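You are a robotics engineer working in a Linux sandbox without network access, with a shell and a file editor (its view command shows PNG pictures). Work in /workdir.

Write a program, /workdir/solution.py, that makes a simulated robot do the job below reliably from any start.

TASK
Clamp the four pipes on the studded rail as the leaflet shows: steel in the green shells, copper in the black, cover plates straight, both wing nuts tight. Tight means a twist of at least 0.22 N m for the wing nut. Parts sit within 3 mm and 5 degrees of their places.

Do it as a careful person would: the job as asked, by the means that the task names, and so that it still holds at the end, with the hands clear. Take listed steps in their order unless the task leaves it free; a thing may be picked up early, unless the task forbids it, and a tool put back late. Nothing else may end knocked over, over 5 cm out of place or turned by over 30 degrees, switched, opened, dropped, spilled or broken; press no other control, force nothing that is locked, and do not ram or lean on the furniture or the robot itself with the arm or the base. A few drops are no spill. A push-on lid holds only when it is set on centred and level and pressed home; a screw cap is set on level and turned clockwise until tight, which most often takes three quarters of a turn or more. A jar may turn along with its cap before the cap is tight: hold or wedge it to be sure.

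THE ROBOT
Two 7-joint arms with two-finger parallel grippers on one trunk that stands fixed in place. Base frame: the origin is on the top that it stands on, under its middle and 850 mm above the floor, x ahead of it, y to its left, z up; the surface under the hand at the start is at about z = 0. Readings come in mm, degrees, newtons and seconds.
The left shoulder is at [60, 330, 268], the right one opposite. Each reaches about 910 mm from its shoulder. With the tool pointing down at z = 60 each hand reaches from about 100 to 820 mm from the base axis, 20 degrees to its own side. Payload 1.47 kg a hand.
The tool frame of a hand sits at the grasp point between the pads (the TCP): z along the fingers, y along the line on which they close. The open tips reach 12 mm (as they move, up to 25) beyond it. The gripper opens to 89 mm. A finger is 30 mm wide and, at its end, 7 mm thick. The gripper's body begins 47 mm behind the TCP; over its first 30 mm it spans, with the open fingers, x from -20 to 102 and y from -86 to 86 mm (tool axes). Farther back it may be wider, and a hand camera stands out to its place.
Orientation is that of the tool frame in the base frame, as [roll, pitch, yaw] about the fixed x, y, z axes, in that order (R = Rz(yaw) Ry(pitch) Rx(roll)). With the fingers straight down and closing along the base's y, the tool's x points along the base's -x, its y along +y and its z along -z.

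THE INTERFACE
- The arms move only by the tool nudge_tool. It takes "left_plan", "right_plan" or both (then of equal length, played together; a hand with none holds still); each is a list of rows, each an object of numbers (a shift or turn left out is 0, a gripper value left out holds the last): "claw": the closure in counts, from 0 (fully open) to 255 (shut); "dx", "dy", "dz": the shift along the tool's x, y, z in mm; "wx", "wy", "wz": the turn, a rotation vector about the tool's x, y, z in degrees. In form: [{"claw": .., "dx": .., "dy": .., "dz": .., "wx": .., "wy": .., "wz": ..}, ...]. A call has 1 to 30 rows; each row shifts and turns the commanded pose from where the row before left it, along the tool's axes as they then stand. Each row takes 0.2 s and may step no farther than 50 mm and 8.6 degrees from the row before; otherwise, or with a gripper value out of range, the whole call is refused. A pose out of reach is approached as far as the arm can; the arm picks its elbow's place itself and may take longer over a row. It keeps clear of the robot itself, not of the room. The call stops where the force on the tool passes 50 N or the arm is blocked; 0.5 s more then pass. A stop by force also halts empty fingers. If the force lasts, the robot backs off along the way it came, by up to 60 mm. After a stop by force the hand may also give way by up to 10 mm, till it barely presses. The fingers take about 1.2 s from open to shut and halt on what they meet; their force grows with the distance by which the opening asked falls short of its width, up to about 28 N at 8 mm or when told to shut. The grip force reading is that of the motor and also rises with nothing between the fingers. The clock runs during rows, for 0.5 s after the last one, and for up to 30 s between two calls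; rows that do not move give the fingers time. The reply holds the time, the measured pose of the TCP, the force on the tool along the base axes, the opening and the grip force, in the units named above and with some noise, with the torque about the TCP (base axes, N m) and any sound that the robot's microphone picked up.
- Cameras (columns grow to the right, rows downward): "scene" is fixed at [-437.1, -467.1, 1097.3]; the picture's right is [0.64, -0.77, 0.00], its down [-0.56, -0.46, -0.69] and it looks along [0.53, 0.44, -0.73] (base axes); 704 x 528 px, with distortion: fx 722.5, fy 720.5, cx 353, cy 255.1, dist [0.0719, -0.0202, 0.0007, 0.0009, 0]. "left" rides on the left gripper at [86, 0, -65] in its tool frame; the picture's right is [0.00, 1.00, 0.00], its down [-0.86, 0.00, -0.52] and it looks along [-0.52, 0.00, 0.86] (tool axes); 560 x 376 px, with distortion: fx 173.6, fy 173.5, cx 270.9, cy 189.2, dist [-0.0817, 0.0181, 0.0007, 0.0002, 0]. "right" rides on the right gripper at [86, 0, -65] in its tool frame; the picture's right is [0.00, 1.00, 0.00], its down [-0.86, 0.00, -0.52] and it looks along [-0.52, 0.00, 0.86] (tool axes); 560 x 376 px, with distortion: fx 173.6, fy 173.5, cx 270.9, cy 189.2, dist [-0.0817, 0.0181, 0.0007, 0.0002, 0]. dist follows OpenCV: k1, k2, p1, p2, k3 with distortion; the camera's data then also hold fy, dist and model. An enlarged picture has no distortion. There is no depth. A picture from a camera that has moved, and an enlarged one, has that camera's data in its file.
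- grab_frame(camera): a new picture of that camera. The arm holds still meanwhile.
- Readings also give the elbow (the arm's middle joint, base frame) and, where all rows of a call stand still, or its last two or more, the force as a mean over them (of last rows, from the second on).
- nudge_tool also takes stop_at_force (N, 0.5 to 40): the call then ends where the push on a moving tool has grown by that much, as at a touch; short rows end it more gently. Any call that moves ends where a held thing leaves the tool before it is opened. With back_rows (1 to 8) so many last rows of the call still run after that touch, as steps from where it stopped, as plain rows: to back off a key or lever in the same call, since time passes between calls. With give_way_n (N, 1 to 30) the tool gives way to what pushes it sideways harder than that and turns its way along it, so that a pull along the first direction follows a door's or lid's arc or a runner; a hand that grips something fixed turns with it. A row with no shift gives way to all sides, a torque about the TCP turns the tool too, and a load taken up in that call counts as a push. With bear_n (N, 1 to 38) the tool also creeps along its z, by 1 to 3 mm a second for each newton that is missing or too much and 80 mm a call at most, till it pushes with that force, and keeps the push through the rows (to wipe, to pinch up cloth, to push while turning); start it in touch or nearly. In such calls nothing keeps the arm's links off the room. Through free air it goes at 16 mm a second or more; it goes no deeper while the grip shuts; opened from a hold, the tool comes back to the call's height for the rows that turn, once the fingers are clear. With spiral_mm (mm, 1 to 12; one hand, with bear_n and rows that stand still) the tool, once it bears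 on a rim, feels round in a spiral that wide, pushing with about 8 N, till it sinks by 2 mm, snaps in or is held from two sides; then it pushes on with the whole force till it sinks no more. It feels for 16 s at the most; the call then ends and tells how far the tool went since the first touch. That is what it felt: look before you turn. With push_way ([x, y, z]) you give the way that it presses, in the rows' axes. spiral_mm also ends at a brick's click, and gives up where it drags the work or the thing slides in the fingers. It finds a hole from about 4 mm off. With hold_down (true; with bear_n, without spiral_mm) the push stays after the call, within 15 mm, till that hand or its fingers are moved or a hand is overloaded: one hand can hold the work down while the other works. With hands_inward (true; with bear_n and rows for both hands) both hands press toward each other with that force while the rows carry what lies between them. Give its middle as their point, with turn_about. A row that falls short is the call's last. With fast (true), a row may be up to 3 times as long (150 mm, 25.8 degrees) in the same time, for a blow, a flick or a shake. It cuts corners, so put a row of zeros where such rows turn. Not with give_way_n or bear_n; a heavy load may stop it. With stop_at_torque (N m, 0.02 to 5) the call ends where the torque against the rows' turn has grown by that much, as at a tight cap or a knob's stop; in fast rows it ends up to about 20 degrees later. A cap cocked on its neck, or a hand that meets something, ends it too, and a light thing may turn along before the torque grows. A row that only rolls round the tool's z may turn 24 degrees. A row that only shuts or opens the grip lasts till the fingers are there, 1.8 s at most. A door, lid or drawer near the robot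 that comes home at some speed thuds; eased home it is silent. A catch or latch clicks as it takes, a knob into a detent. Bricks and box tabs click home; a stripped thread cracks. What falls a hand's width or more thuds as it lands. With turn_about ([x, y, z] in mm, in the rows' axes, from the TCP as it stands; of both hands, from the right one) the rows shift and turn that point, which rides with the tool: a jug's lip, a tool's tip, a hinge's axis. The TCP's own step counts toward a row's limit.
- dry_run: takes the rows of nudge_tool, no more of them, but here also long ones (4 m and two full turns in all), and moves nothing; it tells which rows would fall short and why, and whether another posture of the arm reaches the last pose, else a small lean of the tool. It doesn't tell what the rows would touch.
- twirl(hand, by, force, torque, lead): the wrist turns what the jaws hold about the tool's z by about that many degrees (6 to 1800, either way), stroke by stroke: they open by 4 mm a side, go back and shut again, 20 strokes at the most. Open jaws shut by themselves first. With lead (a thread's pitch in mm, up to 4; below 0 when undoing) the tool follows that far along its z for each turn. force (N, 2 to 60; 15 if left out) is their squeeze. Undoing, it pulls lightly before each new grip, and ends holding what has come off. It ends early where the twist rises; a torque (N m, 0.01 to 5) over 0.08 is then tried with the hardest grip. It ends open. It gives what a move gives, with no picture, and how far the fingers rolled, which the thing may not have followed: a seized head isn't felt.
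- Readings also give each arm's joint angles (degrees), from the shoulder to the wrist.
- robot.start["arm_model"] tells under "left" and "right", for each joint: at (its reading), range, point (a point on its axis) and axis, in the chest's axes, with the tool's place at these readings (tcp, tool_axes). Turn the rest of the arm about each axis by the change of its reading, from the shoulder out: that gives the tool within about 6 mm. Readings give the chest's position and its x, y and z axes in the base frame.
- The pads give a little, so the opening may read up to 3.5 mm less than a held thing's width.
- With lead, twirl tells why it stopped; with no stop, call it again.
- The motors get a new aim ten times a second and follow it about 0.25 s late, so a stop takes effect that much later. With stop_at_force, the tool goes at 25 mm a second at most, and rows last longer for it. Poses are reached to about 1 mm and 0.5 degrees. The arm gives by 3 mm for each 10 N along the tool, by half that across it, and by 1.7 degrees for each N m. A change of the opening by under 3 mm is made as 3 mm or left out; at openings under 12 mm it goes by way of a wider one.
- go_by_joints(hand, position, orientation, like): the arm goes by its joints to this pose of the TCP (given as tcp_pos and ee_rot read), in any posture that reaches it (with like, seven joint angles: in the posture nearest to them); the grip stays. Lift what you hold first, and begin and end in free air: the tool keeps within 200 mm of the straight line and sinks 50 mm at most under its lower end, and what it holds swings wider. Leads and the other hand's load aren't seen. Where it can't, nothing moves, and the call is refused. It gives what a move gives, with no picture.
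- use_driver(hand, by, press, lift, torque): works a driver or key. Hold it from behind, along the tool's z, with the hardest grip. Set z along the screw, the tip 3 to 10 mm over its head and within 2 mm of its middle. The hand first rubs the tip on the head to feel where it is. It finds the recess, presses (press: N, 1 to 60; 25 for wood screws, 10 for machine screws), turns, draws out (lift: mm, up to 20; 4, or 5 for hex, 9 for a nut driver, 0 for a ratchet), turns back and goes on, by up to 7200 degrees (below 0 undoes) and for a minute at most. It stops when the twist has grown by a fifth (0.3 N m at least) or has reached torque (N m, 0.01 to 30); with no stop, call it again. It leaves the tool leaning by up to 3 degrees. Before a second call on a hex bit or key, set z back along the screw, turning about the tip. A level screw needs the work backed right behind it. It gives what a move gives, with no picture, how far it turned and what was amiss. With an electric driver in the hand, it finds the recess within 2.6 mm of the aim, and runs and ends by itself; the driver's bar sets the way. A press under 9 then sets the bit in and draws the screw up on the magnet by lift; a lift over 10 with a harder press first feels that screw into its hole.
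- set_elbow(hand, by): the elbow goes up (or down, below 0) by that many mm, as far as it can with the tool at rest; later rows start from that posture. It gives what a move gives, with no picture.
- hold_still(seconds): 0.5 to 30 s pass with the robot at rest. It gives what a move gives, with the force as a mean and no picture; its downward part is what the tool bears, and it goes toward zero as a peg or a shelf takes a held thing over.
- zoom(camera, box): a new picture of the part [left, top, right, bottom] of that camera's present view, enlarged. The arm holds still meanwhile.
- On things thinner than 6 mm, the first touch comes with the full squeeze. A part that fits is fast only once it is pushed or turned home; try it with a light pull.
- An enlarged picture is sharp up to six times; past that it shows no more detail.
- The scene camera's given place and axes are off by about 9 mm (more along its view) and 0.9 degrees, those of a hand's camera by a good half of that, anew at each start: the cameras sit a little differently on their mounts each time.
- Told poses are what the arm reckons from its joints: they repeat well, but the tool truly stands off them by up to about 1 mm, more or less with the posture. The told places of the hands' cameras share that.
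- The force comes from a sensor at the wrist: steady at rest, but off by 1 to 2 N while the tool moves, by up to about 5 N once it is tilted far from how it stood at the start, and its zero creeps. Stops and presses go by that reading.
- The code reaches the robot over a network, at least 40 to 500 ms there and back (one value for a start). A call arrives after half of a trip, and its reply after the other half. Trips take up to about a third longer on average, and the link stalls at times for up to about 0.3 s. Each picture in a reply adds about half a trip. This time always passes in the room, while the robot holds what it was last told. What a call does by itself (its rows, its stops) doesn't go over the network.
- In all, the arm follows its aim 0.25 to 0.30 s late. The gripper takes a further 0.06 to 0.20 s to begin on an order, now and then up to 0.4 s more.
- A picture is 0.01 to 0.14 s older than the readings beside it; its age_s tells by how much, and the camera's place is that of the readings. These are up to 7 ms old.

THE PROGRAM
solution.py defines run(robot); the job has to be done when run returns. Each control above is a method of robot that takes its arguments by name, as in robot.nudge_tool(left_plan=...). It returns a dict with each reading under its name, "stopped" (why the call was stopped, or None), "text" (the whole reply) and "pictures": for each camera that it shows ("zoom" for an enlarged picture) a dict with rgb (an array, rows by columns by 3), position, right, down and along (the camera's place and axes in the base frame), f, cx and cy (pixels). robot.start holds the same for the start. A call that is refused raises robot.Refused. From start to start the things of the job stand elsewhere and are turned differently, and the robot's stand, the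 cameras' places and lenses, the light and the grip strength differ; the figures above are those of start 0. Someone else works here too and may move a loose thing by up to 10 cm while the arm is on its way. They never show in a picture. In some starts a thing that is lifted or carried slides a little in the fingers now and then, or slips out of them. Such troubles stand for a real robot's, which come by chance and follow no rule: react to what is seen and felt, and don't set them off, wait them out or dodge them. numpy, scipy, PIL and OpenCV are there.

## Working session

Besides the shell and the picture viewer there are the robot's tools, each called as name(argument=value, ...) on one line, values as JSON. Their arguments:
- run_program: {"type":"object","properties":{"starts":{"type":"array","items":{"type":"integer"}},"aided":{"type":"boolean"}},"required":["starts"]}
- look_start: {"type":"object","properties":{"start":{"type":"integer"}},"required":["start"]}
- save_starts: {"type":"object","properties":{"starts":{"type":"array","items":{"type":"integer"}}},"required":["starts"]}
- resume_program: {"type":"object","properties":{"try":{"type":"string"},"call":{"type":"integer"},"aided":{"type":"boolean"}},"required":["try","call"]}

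Start 0 reads:
time_s: 0.0
left_tcp_pos: [353.7, 168.2, 390.4]
left_ee_rot: [-179.9, 0.1, 179.9]
left_force: [0.0, 0.0, 0.0]
left_wrist_torque: [0.0, 0.0, 0.0]
left_finger_gap: 88.9
left_finger_force: 0.0
left_joint angles: [63.7, -29.9, -24.3, 115.0, -11.8, 92.4, -138.3]
left_elbow: [33.2, 432.9, 546.1]
right_tcp_pos: [365.5, -141.2, 339.0]
right_ee_rot: [180.0, 0.0, 179.9]
right_force: [0.0, 0.0, 0.0]
right_wrist_torque: [0.0, 0.0, 0.0]
right_finger_gap: 88.9
right_finger_force: 0.1
right_joint angles: [59.3, -25.3, -21.6, 121.2, -9.2, 82.7, -139.2]
right_elbow: [35.0, -410.0, 553.9]
chest position: [-0.0, -0.0, 268.0]
chest axes: [[1.0, -0.0002, 0.0], [0.0002, 1.0, 0.0], [0.0, 0.0, 1.0]]
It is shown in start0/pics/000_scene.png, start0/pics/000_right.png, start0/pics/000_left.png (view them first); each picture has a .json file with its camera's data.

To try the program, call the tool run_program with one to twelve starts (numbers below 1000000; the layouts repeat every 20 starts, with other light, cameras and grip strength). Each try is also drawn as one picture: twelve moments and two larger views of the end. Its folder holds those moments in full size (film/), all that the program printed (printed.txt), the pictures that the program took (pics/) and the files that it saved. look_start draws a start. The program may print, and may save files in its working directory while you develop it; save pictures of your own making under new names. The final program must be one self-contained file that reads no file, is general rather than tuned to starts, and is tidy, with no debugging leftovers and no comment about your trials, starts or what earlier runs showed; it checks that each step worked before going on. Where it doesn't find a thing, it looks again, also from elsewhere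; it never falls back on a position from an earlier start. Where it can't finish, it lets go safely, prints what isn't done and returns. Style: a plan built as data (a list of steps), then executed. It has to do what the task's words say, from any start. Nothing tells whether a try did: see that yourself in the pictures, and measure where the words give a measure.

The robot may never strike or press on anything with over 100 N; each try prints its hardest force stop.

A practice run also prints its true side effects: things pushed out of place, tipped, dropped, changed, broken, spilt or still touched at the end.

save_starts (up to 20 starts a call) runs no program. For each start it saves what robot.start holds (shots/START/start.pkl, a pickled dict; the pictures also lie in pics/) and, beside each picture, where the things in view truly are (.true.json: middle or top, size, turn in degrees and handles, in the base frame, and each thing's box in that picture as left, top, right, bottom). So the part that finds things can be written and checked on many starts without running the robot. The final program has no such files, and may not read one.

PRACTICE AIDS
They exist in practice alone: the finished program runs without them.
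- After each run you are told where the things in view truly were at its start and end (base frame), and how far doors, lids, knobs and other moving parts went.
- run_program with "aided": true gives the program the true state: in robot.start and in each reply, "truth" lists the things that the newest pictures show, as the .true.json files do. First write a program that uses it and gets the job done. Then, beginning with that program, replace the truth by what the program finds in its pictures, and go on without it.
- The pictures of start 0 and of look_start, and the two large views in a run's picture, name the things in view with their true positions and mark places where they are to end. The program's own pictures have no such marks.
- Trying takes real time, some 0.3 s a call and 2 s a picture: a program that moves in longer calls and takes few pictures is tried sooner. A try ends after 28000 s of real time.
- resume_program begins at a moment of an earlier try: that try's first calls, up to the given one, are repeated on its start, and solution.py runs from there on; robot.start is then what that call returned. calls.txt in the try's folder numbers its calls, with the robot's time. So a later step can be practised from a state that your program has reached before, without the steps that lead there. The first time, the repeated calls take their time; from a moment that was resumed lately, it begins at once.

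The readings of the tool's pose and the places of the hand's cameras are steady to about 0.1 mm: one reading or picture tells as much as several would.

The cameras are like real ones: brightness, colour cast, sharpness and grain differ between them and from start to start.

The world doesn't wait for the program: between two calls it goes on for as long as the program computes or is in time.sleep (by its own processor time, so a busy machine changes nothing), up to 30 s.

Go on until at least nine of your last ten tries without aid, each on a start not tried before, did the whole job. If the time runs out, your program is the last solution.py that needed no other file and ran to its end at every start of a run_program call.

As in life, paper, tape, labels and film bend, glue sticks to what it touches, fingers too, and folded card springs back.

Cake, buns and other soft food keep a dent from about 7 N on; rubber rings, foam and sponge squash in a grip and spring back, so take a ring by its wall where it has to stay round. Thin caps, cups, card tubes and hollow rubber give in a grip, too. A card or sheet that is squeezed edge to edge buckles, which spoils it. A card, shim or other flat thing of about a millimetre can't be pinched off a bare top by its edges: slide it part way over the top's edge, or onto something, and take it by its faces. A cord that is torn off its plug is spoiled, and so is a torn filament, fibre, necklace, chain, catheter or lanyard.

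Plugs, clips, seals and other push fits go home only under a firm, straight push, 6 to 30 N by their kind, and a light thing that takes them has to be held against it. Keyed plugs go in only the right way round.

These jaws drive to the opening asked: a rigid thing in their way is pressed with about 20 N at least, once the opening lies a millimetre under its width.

```bash
cd /workdir; ls -laR . | head -50; for f in start0/pics/*.json; do echo $f; cat $f; echo; done; python3 -V; nproc; free -g
```

```text
.:
total 16
drwxr-xr-x  4 agent agent 4096 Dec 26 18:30 .
drwxr-xr-x 22 root  root  4096 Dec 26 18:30 ..
drwxr-xr-x  2 agent agent 4096 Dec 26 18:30 pics
drwxr-xr-x  3 agent agent 4096 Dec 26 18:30 start0

./pics:
total 8
drwxr-xr-x 2 agent agent 4096 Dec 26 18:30 .
drwxr-xr-x 4 agent agent 4096 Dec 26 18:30 ..

./start0:
total 12
drwxr-xr-x 3 agent agent 4096 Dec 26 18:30 .
drwxr-xr-x 4 agent agent 4096 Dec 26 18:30 ..
drwxr-xr-x 2 agent agent 4096 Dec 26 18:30 pics

./start0/pics:
total 1268
drwxr-xr-x 2 agent agent   4096 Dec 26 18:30 .
drwxr-xr-x 3 agent agent   4096 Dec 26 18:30 ..
-rw-r--r-- 1 agent agent    271 Jan  1  1970 000_left.json
-rw-r--r-- 1 agent agent 312023 Jan  1  1970 000_left.png
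-rw-r--r-- 1 agent agent    273 Jan  1  1970 000_right.json
-rw-r--r-- 1 agent agent 311487 Jan  1  1970 000_right.png
-rw-r--r-- 1 agent agent    276 Jan  1  1970 000_scene.json
-rw-r--r-- 1 agent agent 645061 Jan  1  1970 000_scene.png
start0/pics/000_left.json
{"position": [266.0, 169.1, 454.7], "right": [0.0011, 1.0, -0.0022], "down": [0.8549, 0.0001, 0.5187], "along": [0.5187, -0.0024, -0.8549], "f": 173.6, "cx": 270.9, "cy": 189.2, "fy": 173.5, "dist": [-0.0817, 0.0181, 0.0007, 0.0002, 0], "model": "radial", "age_s": 0.027}
start0/pics/000_right.json
{"position": [279.3, -140.8, 403.4], "right": [0.0009, 1.0, -0.0011], "down": [0.8559, -0.0002, 0.5172], "along": [0.5172, -0.0013, -0.8559], "f": 173.6, "cx": 270.9, "cy": 189.2, "fy": 173.5, "dist": [-0.0817, 0.0181, 0.0007, 0.0002, 0], "model": "radial", "age_s": 0.043}
start0/pics/000_scene.json
{"position": [-437.1, -467.1, 1097.3], "right": [0.6376, -0.7704, 0.0], "down": [-0.5601, -0.4636, -0.6866], "along": [0.5289, 0.4377, -0.7271], "f": 722.5, "cx": 353.0, "cy": 255.1, "fy": 720.5, "dist": [0.0719, -0.0202, 0.0007, 0.0009, 0], "model": "radial", "age_s": 0.016}
Python 3.13.15
2
               total        used        free      shared  buff/cache   available
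Mem:               3           0           3           0           0           3
Swap:              0           0           0
```

View /workdir/start0/pics/000_scene.png

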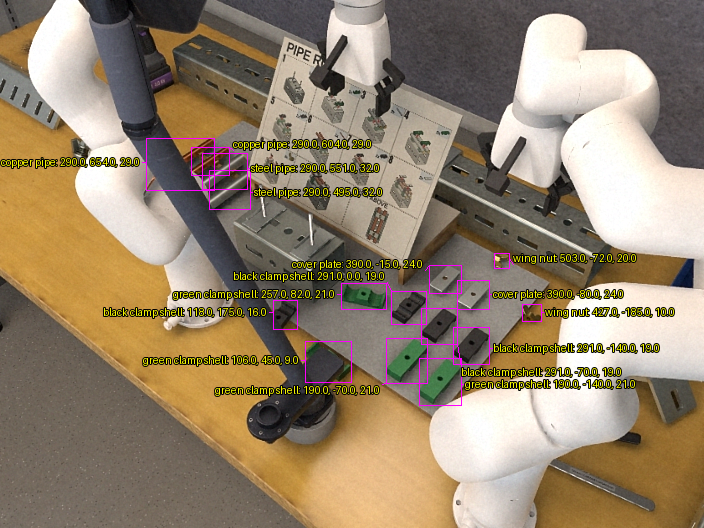

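View /workdir/start0/pics/000_right.png

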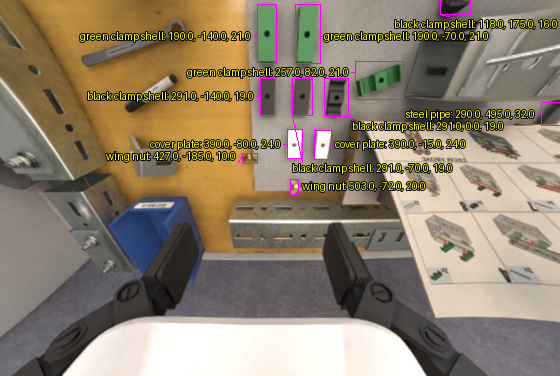

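View /workdir/start0/pics/000_left.png

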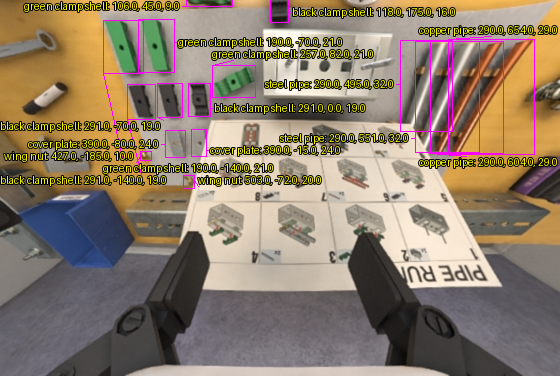

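save_starts(starts=[0,1,2,3,4,5,6,7,8,9,10,11,12,13,14,15,16,17,18,19])

```text
shots/0: start.pkl, pics/000_scene.true.json, pics/000_right.true.json, pics/000_left.true.json
shots/1: start.pkl, pics/000_scene.true.json, pics/000_right.true.json, pics/000_left.true.json
shots/2: start.pkl, pics/000_scene.true.json, pics/000_right.true.json, pics/000_left.true.json
shots/3: start.pkl, pics/000_scene.true.json, pics/000_right.true.json, pics/000_left.true.json
shots/4: start.pkl, pics/000_scene.true.json, pics/000_right.true.json, pics/000_left.true.json
shots/5: start.pkl, pics/000_scene.true.json, pics/000_right.true.json, pics/000_left.true.json
shots/6: start.pkl, pics/000_scene.true.json, pics/000_right.true.json, pics/000_left.true.json
shots/7: start.pkl, pics/000_scene.true.json, pics/000_right.true.json, pics/000_left.true.json
shots/8: start.pkl, pics/000_scene.true.json, pics/000_right.true.json, pics/000_left.true.json
shots/9: start.pkl, pics/000_scene.true.json, pics/000_right.true.json, pics/000_left.true.json
shots/10: start.pkl, pics/000_scene.true.json, pics/000_right.true.json, pics/000_left.true.json
shots/11: start.pkl, pics/000_scene.true.json, pics/000_right.true.json, pics/000_left.true.json
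shots/12: start.pkl, pics/000_scene.true.json, pics/000_right.true.json, pics/000_left.true.json
shots/13: start.pkl, pics/000_scene.true.json, pics/000_right.true.json, pics/000_left.true.json
shots/14: start.pkl, pics/000_scene.true.json, pics/000_right.true.json, pics/000_left.true.json
shots/15: start.pkl, pics/000_scene.true.json, pics/000_right.true.json, pics/000_left.true.json
shots/16: start.pkl, pics/000_scene.true.json, pics/000_right.true.json, pics/000_left.true.json
shots/17: start.pkl, pics/000_scene.true.json, pics/000_right.true.json, pics/000_left.true.json
shots/18: start.pkl, pics/000_scene.true.json, pics/000_right.true.json, pics/000_left.true.json
shots/19: start.pkl, pics/000_scene.true.json, pics/000_right.true.json, pics/000_left.true.json
```

look_start(start=1)

```text
time_s: 0.0
left_tcp_pos: [384.3, 76.0, 408.3]
left_ee_rot: [-180.0, 0.0, -180.0]
left_force: [0.0, 0.0, 0.0]
left_wrist_torque: [0.0, 0.0, 0.0]
left_finger_gap: 88.8
left_finger_force: 0.0
left_joint angles: [34.3, -10.9, 3.2, 98.9, 0.6, 91.9, -142.5]
left_elbow: [55.2, 330.2, 566.0]
right_tcp_pos: [321.2, -224.9, 388.1]
right_ee_rot: [-179.8, 0.0, -180.0]
right_force: [0.0, 0.0, 0.0]
right_wrist_torque: [0.0, 0.0, 0.0]
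right_finger_gap: 88.8
right_finger_force: 0.0
right_joint angles: [62.7, -41.8, -24.1, 121.8, -16.1, 97.3, -137.8]
right_elbow: [6.2, -482.1, 517.9]
chest position: [-0.1, 0.0, 268.1]
chest axes: [[1.0, -0.0002, 0.0], [0.0002, 1.0, 0.0], [0.0, 0.0, 1.0]]
pictures: runs/002_start1/pics/000_scene.png, runs/002_start1/pics/000_right.png, runs/002_start1/pics/000_left.png
```

View /workdir/runs/002_start1/pics/000_scene.png

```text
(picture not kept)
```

```bash
cd /workdir; ls -R shots/0; for c in scene left right; do echo $c; python3 -c "
import json
d=json.load(open('shots/0/pics/000_$c.true.json'))
for t in (d if isinstance(d,list) else d.items()): print(t)
"; done; python3 -c "
import pickle
s=pickle.load(open('shots/0/start.pkl','rb'))
for k,v in s.items():
    if k=='pictures':
        for c,p in v.items(): print(c,{a:(b if a!='rgb' else b.shape) for a,b in p.items()})
    else: print(k,v)
"
```

```text
shots/0:
pics
start.pkl

shots/0/pics:
000_left.json
000_left.png
000_left.true.json
000_right.json
000_right.png
000_right.true.json
000_scene.json
000_scene.png
000_scene.true.json
scene
('time_s', 0.0)
('things', [{'name': 'green clamp shell', 'centre': [257.0, 82.0, 21.0], 'size': [30.0, 82.0, 18.0], 'yaw': 23.0, 'tilt': 0, 'foot_top_z': [12.0, 30.0], 'box': [341, 283, 386, 309]}, {'name': 'green clamp shell', 'centre': [106.0, 45.0, 9.0], 'size': [30.0, 82.0, 18.0], 'yaw': -2.0, 'tilt': 0, 'foot_top_z': [0.0, 18.0], 'box': [305, 341, 351, 382]}, {'name': 'green clamp shell', 'centre': [190.0, -70.0, 21.0], 'size': [30.0, 82.0, 18.0], 'yaw': -90.0, 'tilt': 180, 'foot_top_z': [12.0, 30.0], 'box': [386, 338, 427, 383]}, {'name': 'green clamp shell', 'centre': [190.0, -140.0, 21.0], 'size': [30.0, 82.0, 18.0], 'yaw': -90.0, 'tilt': 180, 'foot_top_z': [12.0, 30.0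], 'box': [419, 358, 461, 405]}, {'name': 'steel pipe', 'centre': [290.0, 495.0, 32.0], 'size': [220.0, 25.0, 25.0], 'yaw': 0.0, 'tilt': 0, 'foot_top_z': [20.0, 45.0], 'box': [209, 170, 250, 209]}, {'name': 'steel pipe', 'centre': [290.0, 551.0, 32.0], 'size': [220.0, 25.0, 25.0], 'yaw': 0.0, 'tilt': 0, 'foot_top_z': [20.0, 45.0], 'box': [202, 153, 247, 189]}, {'name': 'black clamp shell', 'centre': [118.0, 175.0, 16.0], 'size': [30.0, 68.0, 14.0], 'yaw': -87.0, 'tilt': 15, 'foot_top_z': [0.0, 32.0], 'box': [273, 300, 297, 329]}, {'name': 'black clamp shell', 'centre': [291.0, 0.0, 19.0], 'size': [30.0, 68.0, 14.0], 'yaw': -90.0, 'tilt': 0, 'foot_top_z': [12.0, 27.0], 'box': [391, 291, 426, 324]}, {'name': 'black clamp shell', 'centre': [291.0, -70.0, 19.0], 'size': [30.0, 68.0, 14.0], 'yaw': -90.0, 'tilt': 180, 'foot_top_z': [12.0, 27.0], 'box': [421, 308, 457, 344]}, {'name': 'black clamp shell', 'centre': [291.0, -140.0, 19.0], 'size': [30.0, 68.0, 14.0], 'yaw': -90.0, 'tilt': 180, 'foot_top_z': [12.0, 27.0], 'box': [453, 327, 489, 364]}, {'name': 'copper pipe', 'centre': [290.0, 604.0, 29.0], 'size': [220.0, 18.0, 18.0], 'yaw': 0.0, 'tilt': 0, 'foot_top_z': [20.0, 38.0], 'box': [191, 147, 229, 175]}, {'name': 'copper pipe', 'centre': [290.0, 654.0, 29.0], 'size': [220.0, 18.0, 18.0], 'yaw': 0.0, 'tilt': 0, 'foot_top_z': [20.0, 38.0], 'box': [146, 138, 214, 190]}, {'name': 'cover plate', 'centre': [390.0, -15.0, 24.0], 'size': [30.0, 66.0, 5.0], 'yaw': -90.0, 'tilt': 0, 'foot_top_z': [21.0, 26.0], 'box': [429, 265, 461, 293]}, {'name': 'cover plate', 'centre': [390.0, -80.0, 24.0], 'size': [30.0, 66.0, 5.0], 'yaw': -90.0, 'tilt': 0, 'foot_top_z': [21.0, 26.0], 'box': [457, 280, 489, 309]}, {'name': 'wing nut', 'centre': [503.0, -72.0, 20.0], 'size': [41.0, 16.0, 21.0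], 'yaw': 8.0, 'tilt': 90, 'foot_top_z': [12.0, 28.0], 'box': [494, 253, 509, 268]}, {'name': 'wing nut', 'centre': [427.0, -185.0, 10.0], 'size': [41.0, 16.0, 21.0], 'yaw': 98.0, 'tilt': 87, 'foot_top_z': [-6.0, 26.0], 'box': [522, 304, 541, 321]}])
left
('time_s', 0.0)
('things', [{'name': 'green clamp shell', 'centre': [257.0, 82.0, 21.0], 'size': [30.0, 82.0, 18.0], 'yaw': 23.0, 'tilt': 0, 'foot_top_z': [12.0, 30.0], 'box': [212, 65, 255, 97]}, {'name': 'green clamp shell', 'centre': [106.0, 45.0, 9.0], 'size': [30.0, 82.0, 18.0], 'yaw': -2.0, 'tilt': 0, 'foot_top_z': [0.0, 18.0], 'box': [186, -3, 232, 6]}, {'name': 'green clamp shell', 'centre': [190.0, -70.0, 21.0], 'size': [30.0, 82.0, 18.0], 'yaw': -90.0, 'tilt': 180, 'foot_top_z': [12.0, 30.0], 'box': [138, 19, 174, 72]}, {'name': 'green clamp shell', 'centre': [190.0, -140.0, 21.0], 'size': [30.0, 82.0, 18.0], 'yaw': -90.0, 'tilt': 180, 'foot_top_z': [12.0, 30.0], 'box': [103, 20, 143, 73]}, {'name': 'steel pipe', 'centre': [290.0, 495.0, 32.0], 'size': [220.0, 25.0, 25.0], 'yaw': 0.0, 'tilt': 0, 'foot_top_z': [20.0, 45.0], 'box': [400, 40, 452, 131]}, {'name': 'steel pipe', 'centre': [290.0, 551.0, 32.0], 'size': [220.0, 25.0, 25.0], 'yaw': 0.0, 'tilt': 0, 'foot_top_z': [20.0, 45.0], 'box': [415, 41, 479, 152]}, {'name': 'black clamp shell', 'centre': [118.0, 175.0, 16.0], 'size': [30.0, 68.0, 14.0], 'yaw': -87.0, 'tilt': 15, 'foot_top_z': [0.0, 32.0], 'box': [270, -3, 288, 22]}, {'name': 'black clamp shell', 'centre': [291.0, 0.0, 19.0], 'size': [30.0, 68.0, 14.0], 'yaw': -90.0, 'tilt': 0, 'foot_top_z': [12.0, 27.0], 'box': [188, 83, 210, 116]}, {'name': 'black clamp shell', 'centre': [291.0, -70.0, 19.0], 'size': [30.0, 68.0, 14.0], 'yaw': -90.0, 'tilt': 180, 'foot_top_z': [12.0, 27.0], 'box': [157, 83, 182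, 117]}, {'name': 'black clamp shell', 'centre': [291.0, -140.0, 19.0], 'size': [30.0, 68.0, 14.0], 'yaw': -90.0, 'tilt': 180, 'foot_top_z': [12.0, 27.0], 'box': [127, 84, 155, 119]}, {'name': 'copper pipe', 'centre': [290.0, 604.0, 29.0], 'size': [220.0, 18.0, 18.0], 'yaw': 0.0, 'tilt': 0, 'foot_top_z': [20.0, 38.0], 'box': [430, 41, 503, 153]}, {'name': 'copper pipe', 'centre': [290.0, 654.0, 29.0], 'size': [220.0, 18.0, 18.0], 'yaw': 0.0, 'tilt': 0, 'foot_top_z': [20.0, 38.0], 'box': [448, 39, 534, 154]}, {'name': 'cover plate', 'centre': [390.0, -15.0, 24.0], 'size': [30.0, 66.0, 5.0], 'yaw': -90.0, 'tilt': 0, 'foot_top_z': [21.0, 26.0], 'box': [191, 129, 206, 156]}, {'name': 'cover plate', 'centre': [390.0, -80.0, 24.0], 'size': [30.0, 66.0, 5.0], 'yaw': -90.0, 'tilt': 0, 'foot_top_z': [21.0, 26.0], 'box': [165, 130, 185, 157]}, {'name': 'wing nut', 'centre': [503.0, -72.0, 20.0], 'size': [41.0, 16.0, 21.0], 'yaw': 8.0, 'tilt': 90, 'foot_top_z': [12.0, 28.0], 'box': [183, 175, 194, 188]}, {'name': 'wing nut', 'centre': [427.0, -185.0, 10.0], 'size': [41.0, 16.0, 21.0], 'yaw': 98.0, 'tilt': 87, 'foot_top_z': [-6.0, 26.0], 'box': [140, 151, 151, 160]}])
right
('time_s', 0.0)
('things', [{'name': 'green clamp shell', 'centre': [257.0, 82.0, 21.0], 'size': [30.0, 82.0, 18.0], 'yaw': 23.0, 'tilt': 0, 'foot_top_z': [12.0, 30.0], 'box': [355, 61, 403, 99]}, {'name': 'green clamp shell', 'centre': [106.0, 45.0, 9.0], 'size': [30.0, 82.0, 18.0], 'yaw': -2.0, 'tilt': 0, 'foot_top_z': [0.0, 18.0]}, {'name': 'green clamp shell', 'centre': [190.0, -70.0, 21.0], 'size': [30.0, 82.0, 18.0], 'yaw': -90.0, 'tilt': 180, 'foot_top_z': [12.0, 30.0], 'box': [295, 4, 320, 63]}, {'name': 'green clamp shell', 'centre': [190.0, -140.0, 21.0], 'size': [30.0, 82.0, 18.0], 'yaw': -90.0, 'tilt':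 180, 'foot_top_z': [12.0, 30.0], 'box': [257, 4, 276, 63]}, {'name': 'steel pipe', 'centre': [290.0, 495.0, 32.0], 'size': [220.0, 25.0, 25.0], 'yaw': 0.0, 'tilt': 0, 'foot_top_z': [20.0, 45.0], 'box': [541, 102, 564, 125]}, {'name': 'steel pipe', 'centre': [290.0, 551.0, 32.0], 'size': [220.0, 25.0, 25.0], 'yaw': 0.0, 'tilt': 0, 'foot_top_z': [20.0, 45.0]}, {'name': 'black clamp shell', 'centre': [118.0, 175.0, 16.0], 'size': [30.0, 68.0, 14.0], 'yaw': -87.0, 'tilt': 15, 'foot_top_z': [0.0, 32.0], 'box': [440, -3, 470, 14]}, {'name': 'black clamp shell', 'centre': [291.0, 0.0, 19.0], 'size': [30.0, 68.0, 14.0], 'yaw': -90.0, 'tilt': 0, 'foot_top_z': [12.0, 27.0], 'box': [324, 78, 348, 116]}, {'name': 'black clamp shell', 'centre': [291.0, -70.0, 19.0], 'size': [30.0, 68.0, 14.0], 'yaw': -90.0, 'tilt': 180, 'foot_top_z': [12.0, 27.0], 'box': [292, 78, 312, 115]}, {'name': 'black clamp shell', 'centre': [291.0, -140.0, 19.0], 'size': [30.0, 68.0, 14.0], 'yaw': -90.0, 'tilt': 180, 'foot_top_z': [12.0, 27.0], 'box': [260, 78, 275, 115]}, {'name': 'copper pipe', 'centre': [290.0, 604.0, 29.0], 'size': [220.0, 18.0, 18.0], 'yaw': 0.0, 'tilt': 0, 'foot_top_z': [20.0, 38.0]}, {'name': 'copper pipe', 'centre': [290.0, 654.0, 29.0], 'size': [220.0, 18.0, 18.0], 'yaw': 0.0, 'tilt': 0, 'foot_top_z': [20.0, 38.0]}, {'name': 'cover plate', 'centre': [390.0, -15.0, 24.0], 'size': [30.0, 66.0, 5.0], 'yaw': -90.0, 'tilt': 0, 'foot_top_z': [21.0, 26.0], 'box': [314, 130, 331, 159]}, {'name': 'cover plate', 'centre': [390.0, -80.0, 24.0], 'size': [30.0, 66.0, 5.0], 'yaw': -90.0, 'tilt': 0, 'foot_top_z': [21.0, 26.0], 'box': [287, 129, 302, 158]}, {'name': 'wing nut', 'centre': [503.0, -72.0, 20.0], 'size': [41.0, 16.0, 21.0], 'yaw': 8.0, 'tilt': 90, 'foot_top_z': [12.0, 28.0], 'box': [290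, 179, 298, 194]}, {'name': 'wing nut', 'centre': [427.0, -185.0, 10.0], 'size': [41.0, 16.0, 21.0], 'yaw': 98.0, 'tilt': 87, 'foot_top_z': [-6.0, 26.0], 'box': [242, 153, 257, 163]}])
stopped None
text time_s: 0.0
left_tcp_pos: [353.7, 168.2, 390.4]
left_ee_rot: [-179.9, 0.1, 179.9]
left_force: [0.0, 0.0, 0.0]
left_wrist_torque: [0.0, 0.0, 0.0]
left_finger_gap: 88.9
left_finger_force: 0.0
left_joint angles: [63.7, -29.9, -24.3, 115.0, -11.8, 92.4, -138.3]
left_elbow: [33.2, 432.9, 546.1]
right_tcp_pos: [365.5, -141.2, 339.0]
right_ee_rot: [180.0, 0.0, 179.9]
right_force: [0.0, 0.0, 0.0]
right_wrist_torque: [0.0, 0.0, 0.0]
right_finger_gap: 88.9
right_finger_force: 0.1
right_joint angles: [59.3, -25.3, -21.6, 121.2, -9.2, 82.7, -139.2]
right_elbow: [35.0, -410.0, 553.9]
chest position: [-0.0, -0.0, 268.0]
chest axes: [[1.0, -0.0002, 0.0], [0.0002, 1.0, 0.0], [0.0, 0.0, 1.0]]
time_s 0.0
left_tcp_pos [353.7, 168.2, 390.4]
left_ee_rot [-179.9, 0.1, 179.9]
left_force [0.0, 0.0, 0.0]
left_wrist_torque [0.0, 0.0, 0.0]
left_finger_gap 88.9
left_finger_force 0.0
left_joint angles [63.7, -29.9, -24.3, 115.0, -11.8, 92.4, -138.3]
left_elbow [33.2, 432.9, 546.1]
right_tcp_pos [365.5, -141.2, 339.0]
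right_ee_rot [180.0, 0.0, 179.9]
right_force [0.0, 0.0, 0.0]
right_wrist_torque [0.0, 0.0, 0.0]
right_finger_gap 88.9
right_finger_force 0.1
right_joint angles [59.3, -25.3, -21.6, 121.2, -9.2, 82.7, -139.2]
right_elbow [35.0, -410.0, 553.9]
chest position [-0.0, -0.0, 268.0]
chest axes [[1.0, -0.0002, 0.0], [0.0002, 1.0, 0.0], [0.0, 0.0, 1.0]]
scene {'position': array([-437.1, -467.1, 1097.3]), 'right': array([ 0.6376, -0.7704,  0.    ]), 'down': array([-0.5601, -0.4636, -0.6866]), 'along': array([ 0.5289,  0.4377, -0.7271]), 'f': 722.5, 'cx': 353.0, 'cy': 255.1, 'fy': 720.5, 'dist': array([ 0.0719, -0.0202,  0.0007,  0.0009,  0.    ]), 'model': 'radial', 'age_s': 0.016, 'rgb': (528, 704, 3)}
right {'position': array([ 279.3, -140.8,  403.4]), 'right': array([ 9.0e-04,  1.0e+00, -1.1e-03]), 'down': array([ 8.559e-01, -2.000e-04,  5.172e-01]), 'along': array([ 0.5172, -0.0013, -0.8559]), 'f': 173.6, 'cx': 270.9, 'cy': 189.2, 'fy': 173.5, 'dist': array([-0.0817,  0.0181,  0.0007,  0.0002,  0.    ]), 'model': 'radial', 'age_s': 0.043, 'rgb': (376, 560, 3)}
left {'position': array([266. , 169.1, 454.7]), 'right': array([ 0.0011,  1.    , -0.0022]), 'down': array([8.549e-01, 1.000e-04, 5.187e-01]), 'along': array([ 0.5187, -0.0024, -0.8549]), 'f': 173.6, 'cx': 270.9, 'cy': 189.2, 'fy': 173.5, 'dist': array([-0.0817,  0.0181,  0.0007,  0.0002,  0.    ]), 'model': 'radial', 'age_s': 0.027, 'rgb': (376, 560, 3)}
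arm_model {'left': {'at': [63.68, -29.87, -24.31, 115.04, -11.85, 92.4, -138.31], 'range': [[-175.0, 175.0], [-116.0, 118.0], [-175.0, 175.0], [-3.0, 181.0], [-175.0, 175.0], [-95.0, 178.0], [-175.0, 175.0]], 'point': [[60.0, 330.0, 0.0], [60.0, 330.0, 0.0], [-4.7, 460.8, 254.1], [33.1, 433.2, 277.9], [296.4, 219.5, 368.8], [296.4, 219.5, 368.8], [353.3, 168.7, 272.0]], 'axis': [[0.0, 0.0, -1.0], [0.8963, 0.4434, 0.0], [0.2209, -0.4464, -0.8671], [0.6585, 0.7241, -0.2051], [-0.7453, 0.6653, -0.0441], [0.6659, 0.746, 0.0], [-0.0016, 0.0015, 1.0]], 'slides': [False, False, False, False, False, False, False], 'tcp': [353.5, 168.5, 122.2], 'tool_axes': [[-1.0, 0.001, -0.0016], [0.001, 1.0, -0.0015], [0.0016, -0.0015, -1.0]]}, 'right': {'at': [59.35, -25.3, -21.65, 121.16, -9.16, 82.66, -139.16], 'range': [[-175.0, 175.0], [-116.0, 118.0], [-175.0, 175.0], [-3.0, 181.0], [-175.0, 175.0], [-95.0, 178.0], [-175.0, 175.0]], 'point': [[60.0, -330.0, 0.0], [60.0, -330.0, 0.0], [-3.8, -437.7, 264.9], [35.3, -409.6, 285.8], [308.0, -190.6, 317.9], [308.0, -190.6, 317.9], [365.5, -141.0, 220.9]], 'axis': [[0.0, 0.0, 1.0], [-0.8603, 0.5098, 0.0], [-0.2178, -0.3676, 0.9041], [-0.6296, 0.7608, 0.1576], [0.7509, 0.6479, -0.1279], [-0.6533, 0.7571, -0.0002], [0.0001, -0.0002, -1.0]], 'slides': [False, False, False, False, False, False, False], 'tcp': [365.5, -141.0, 71.1], 'tool_axes': [[-1.0, 0.0009, -0.0001], [0.0009, 1.0, -0.0002], [0.0001, -0.0002, -1.0]]}}
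```

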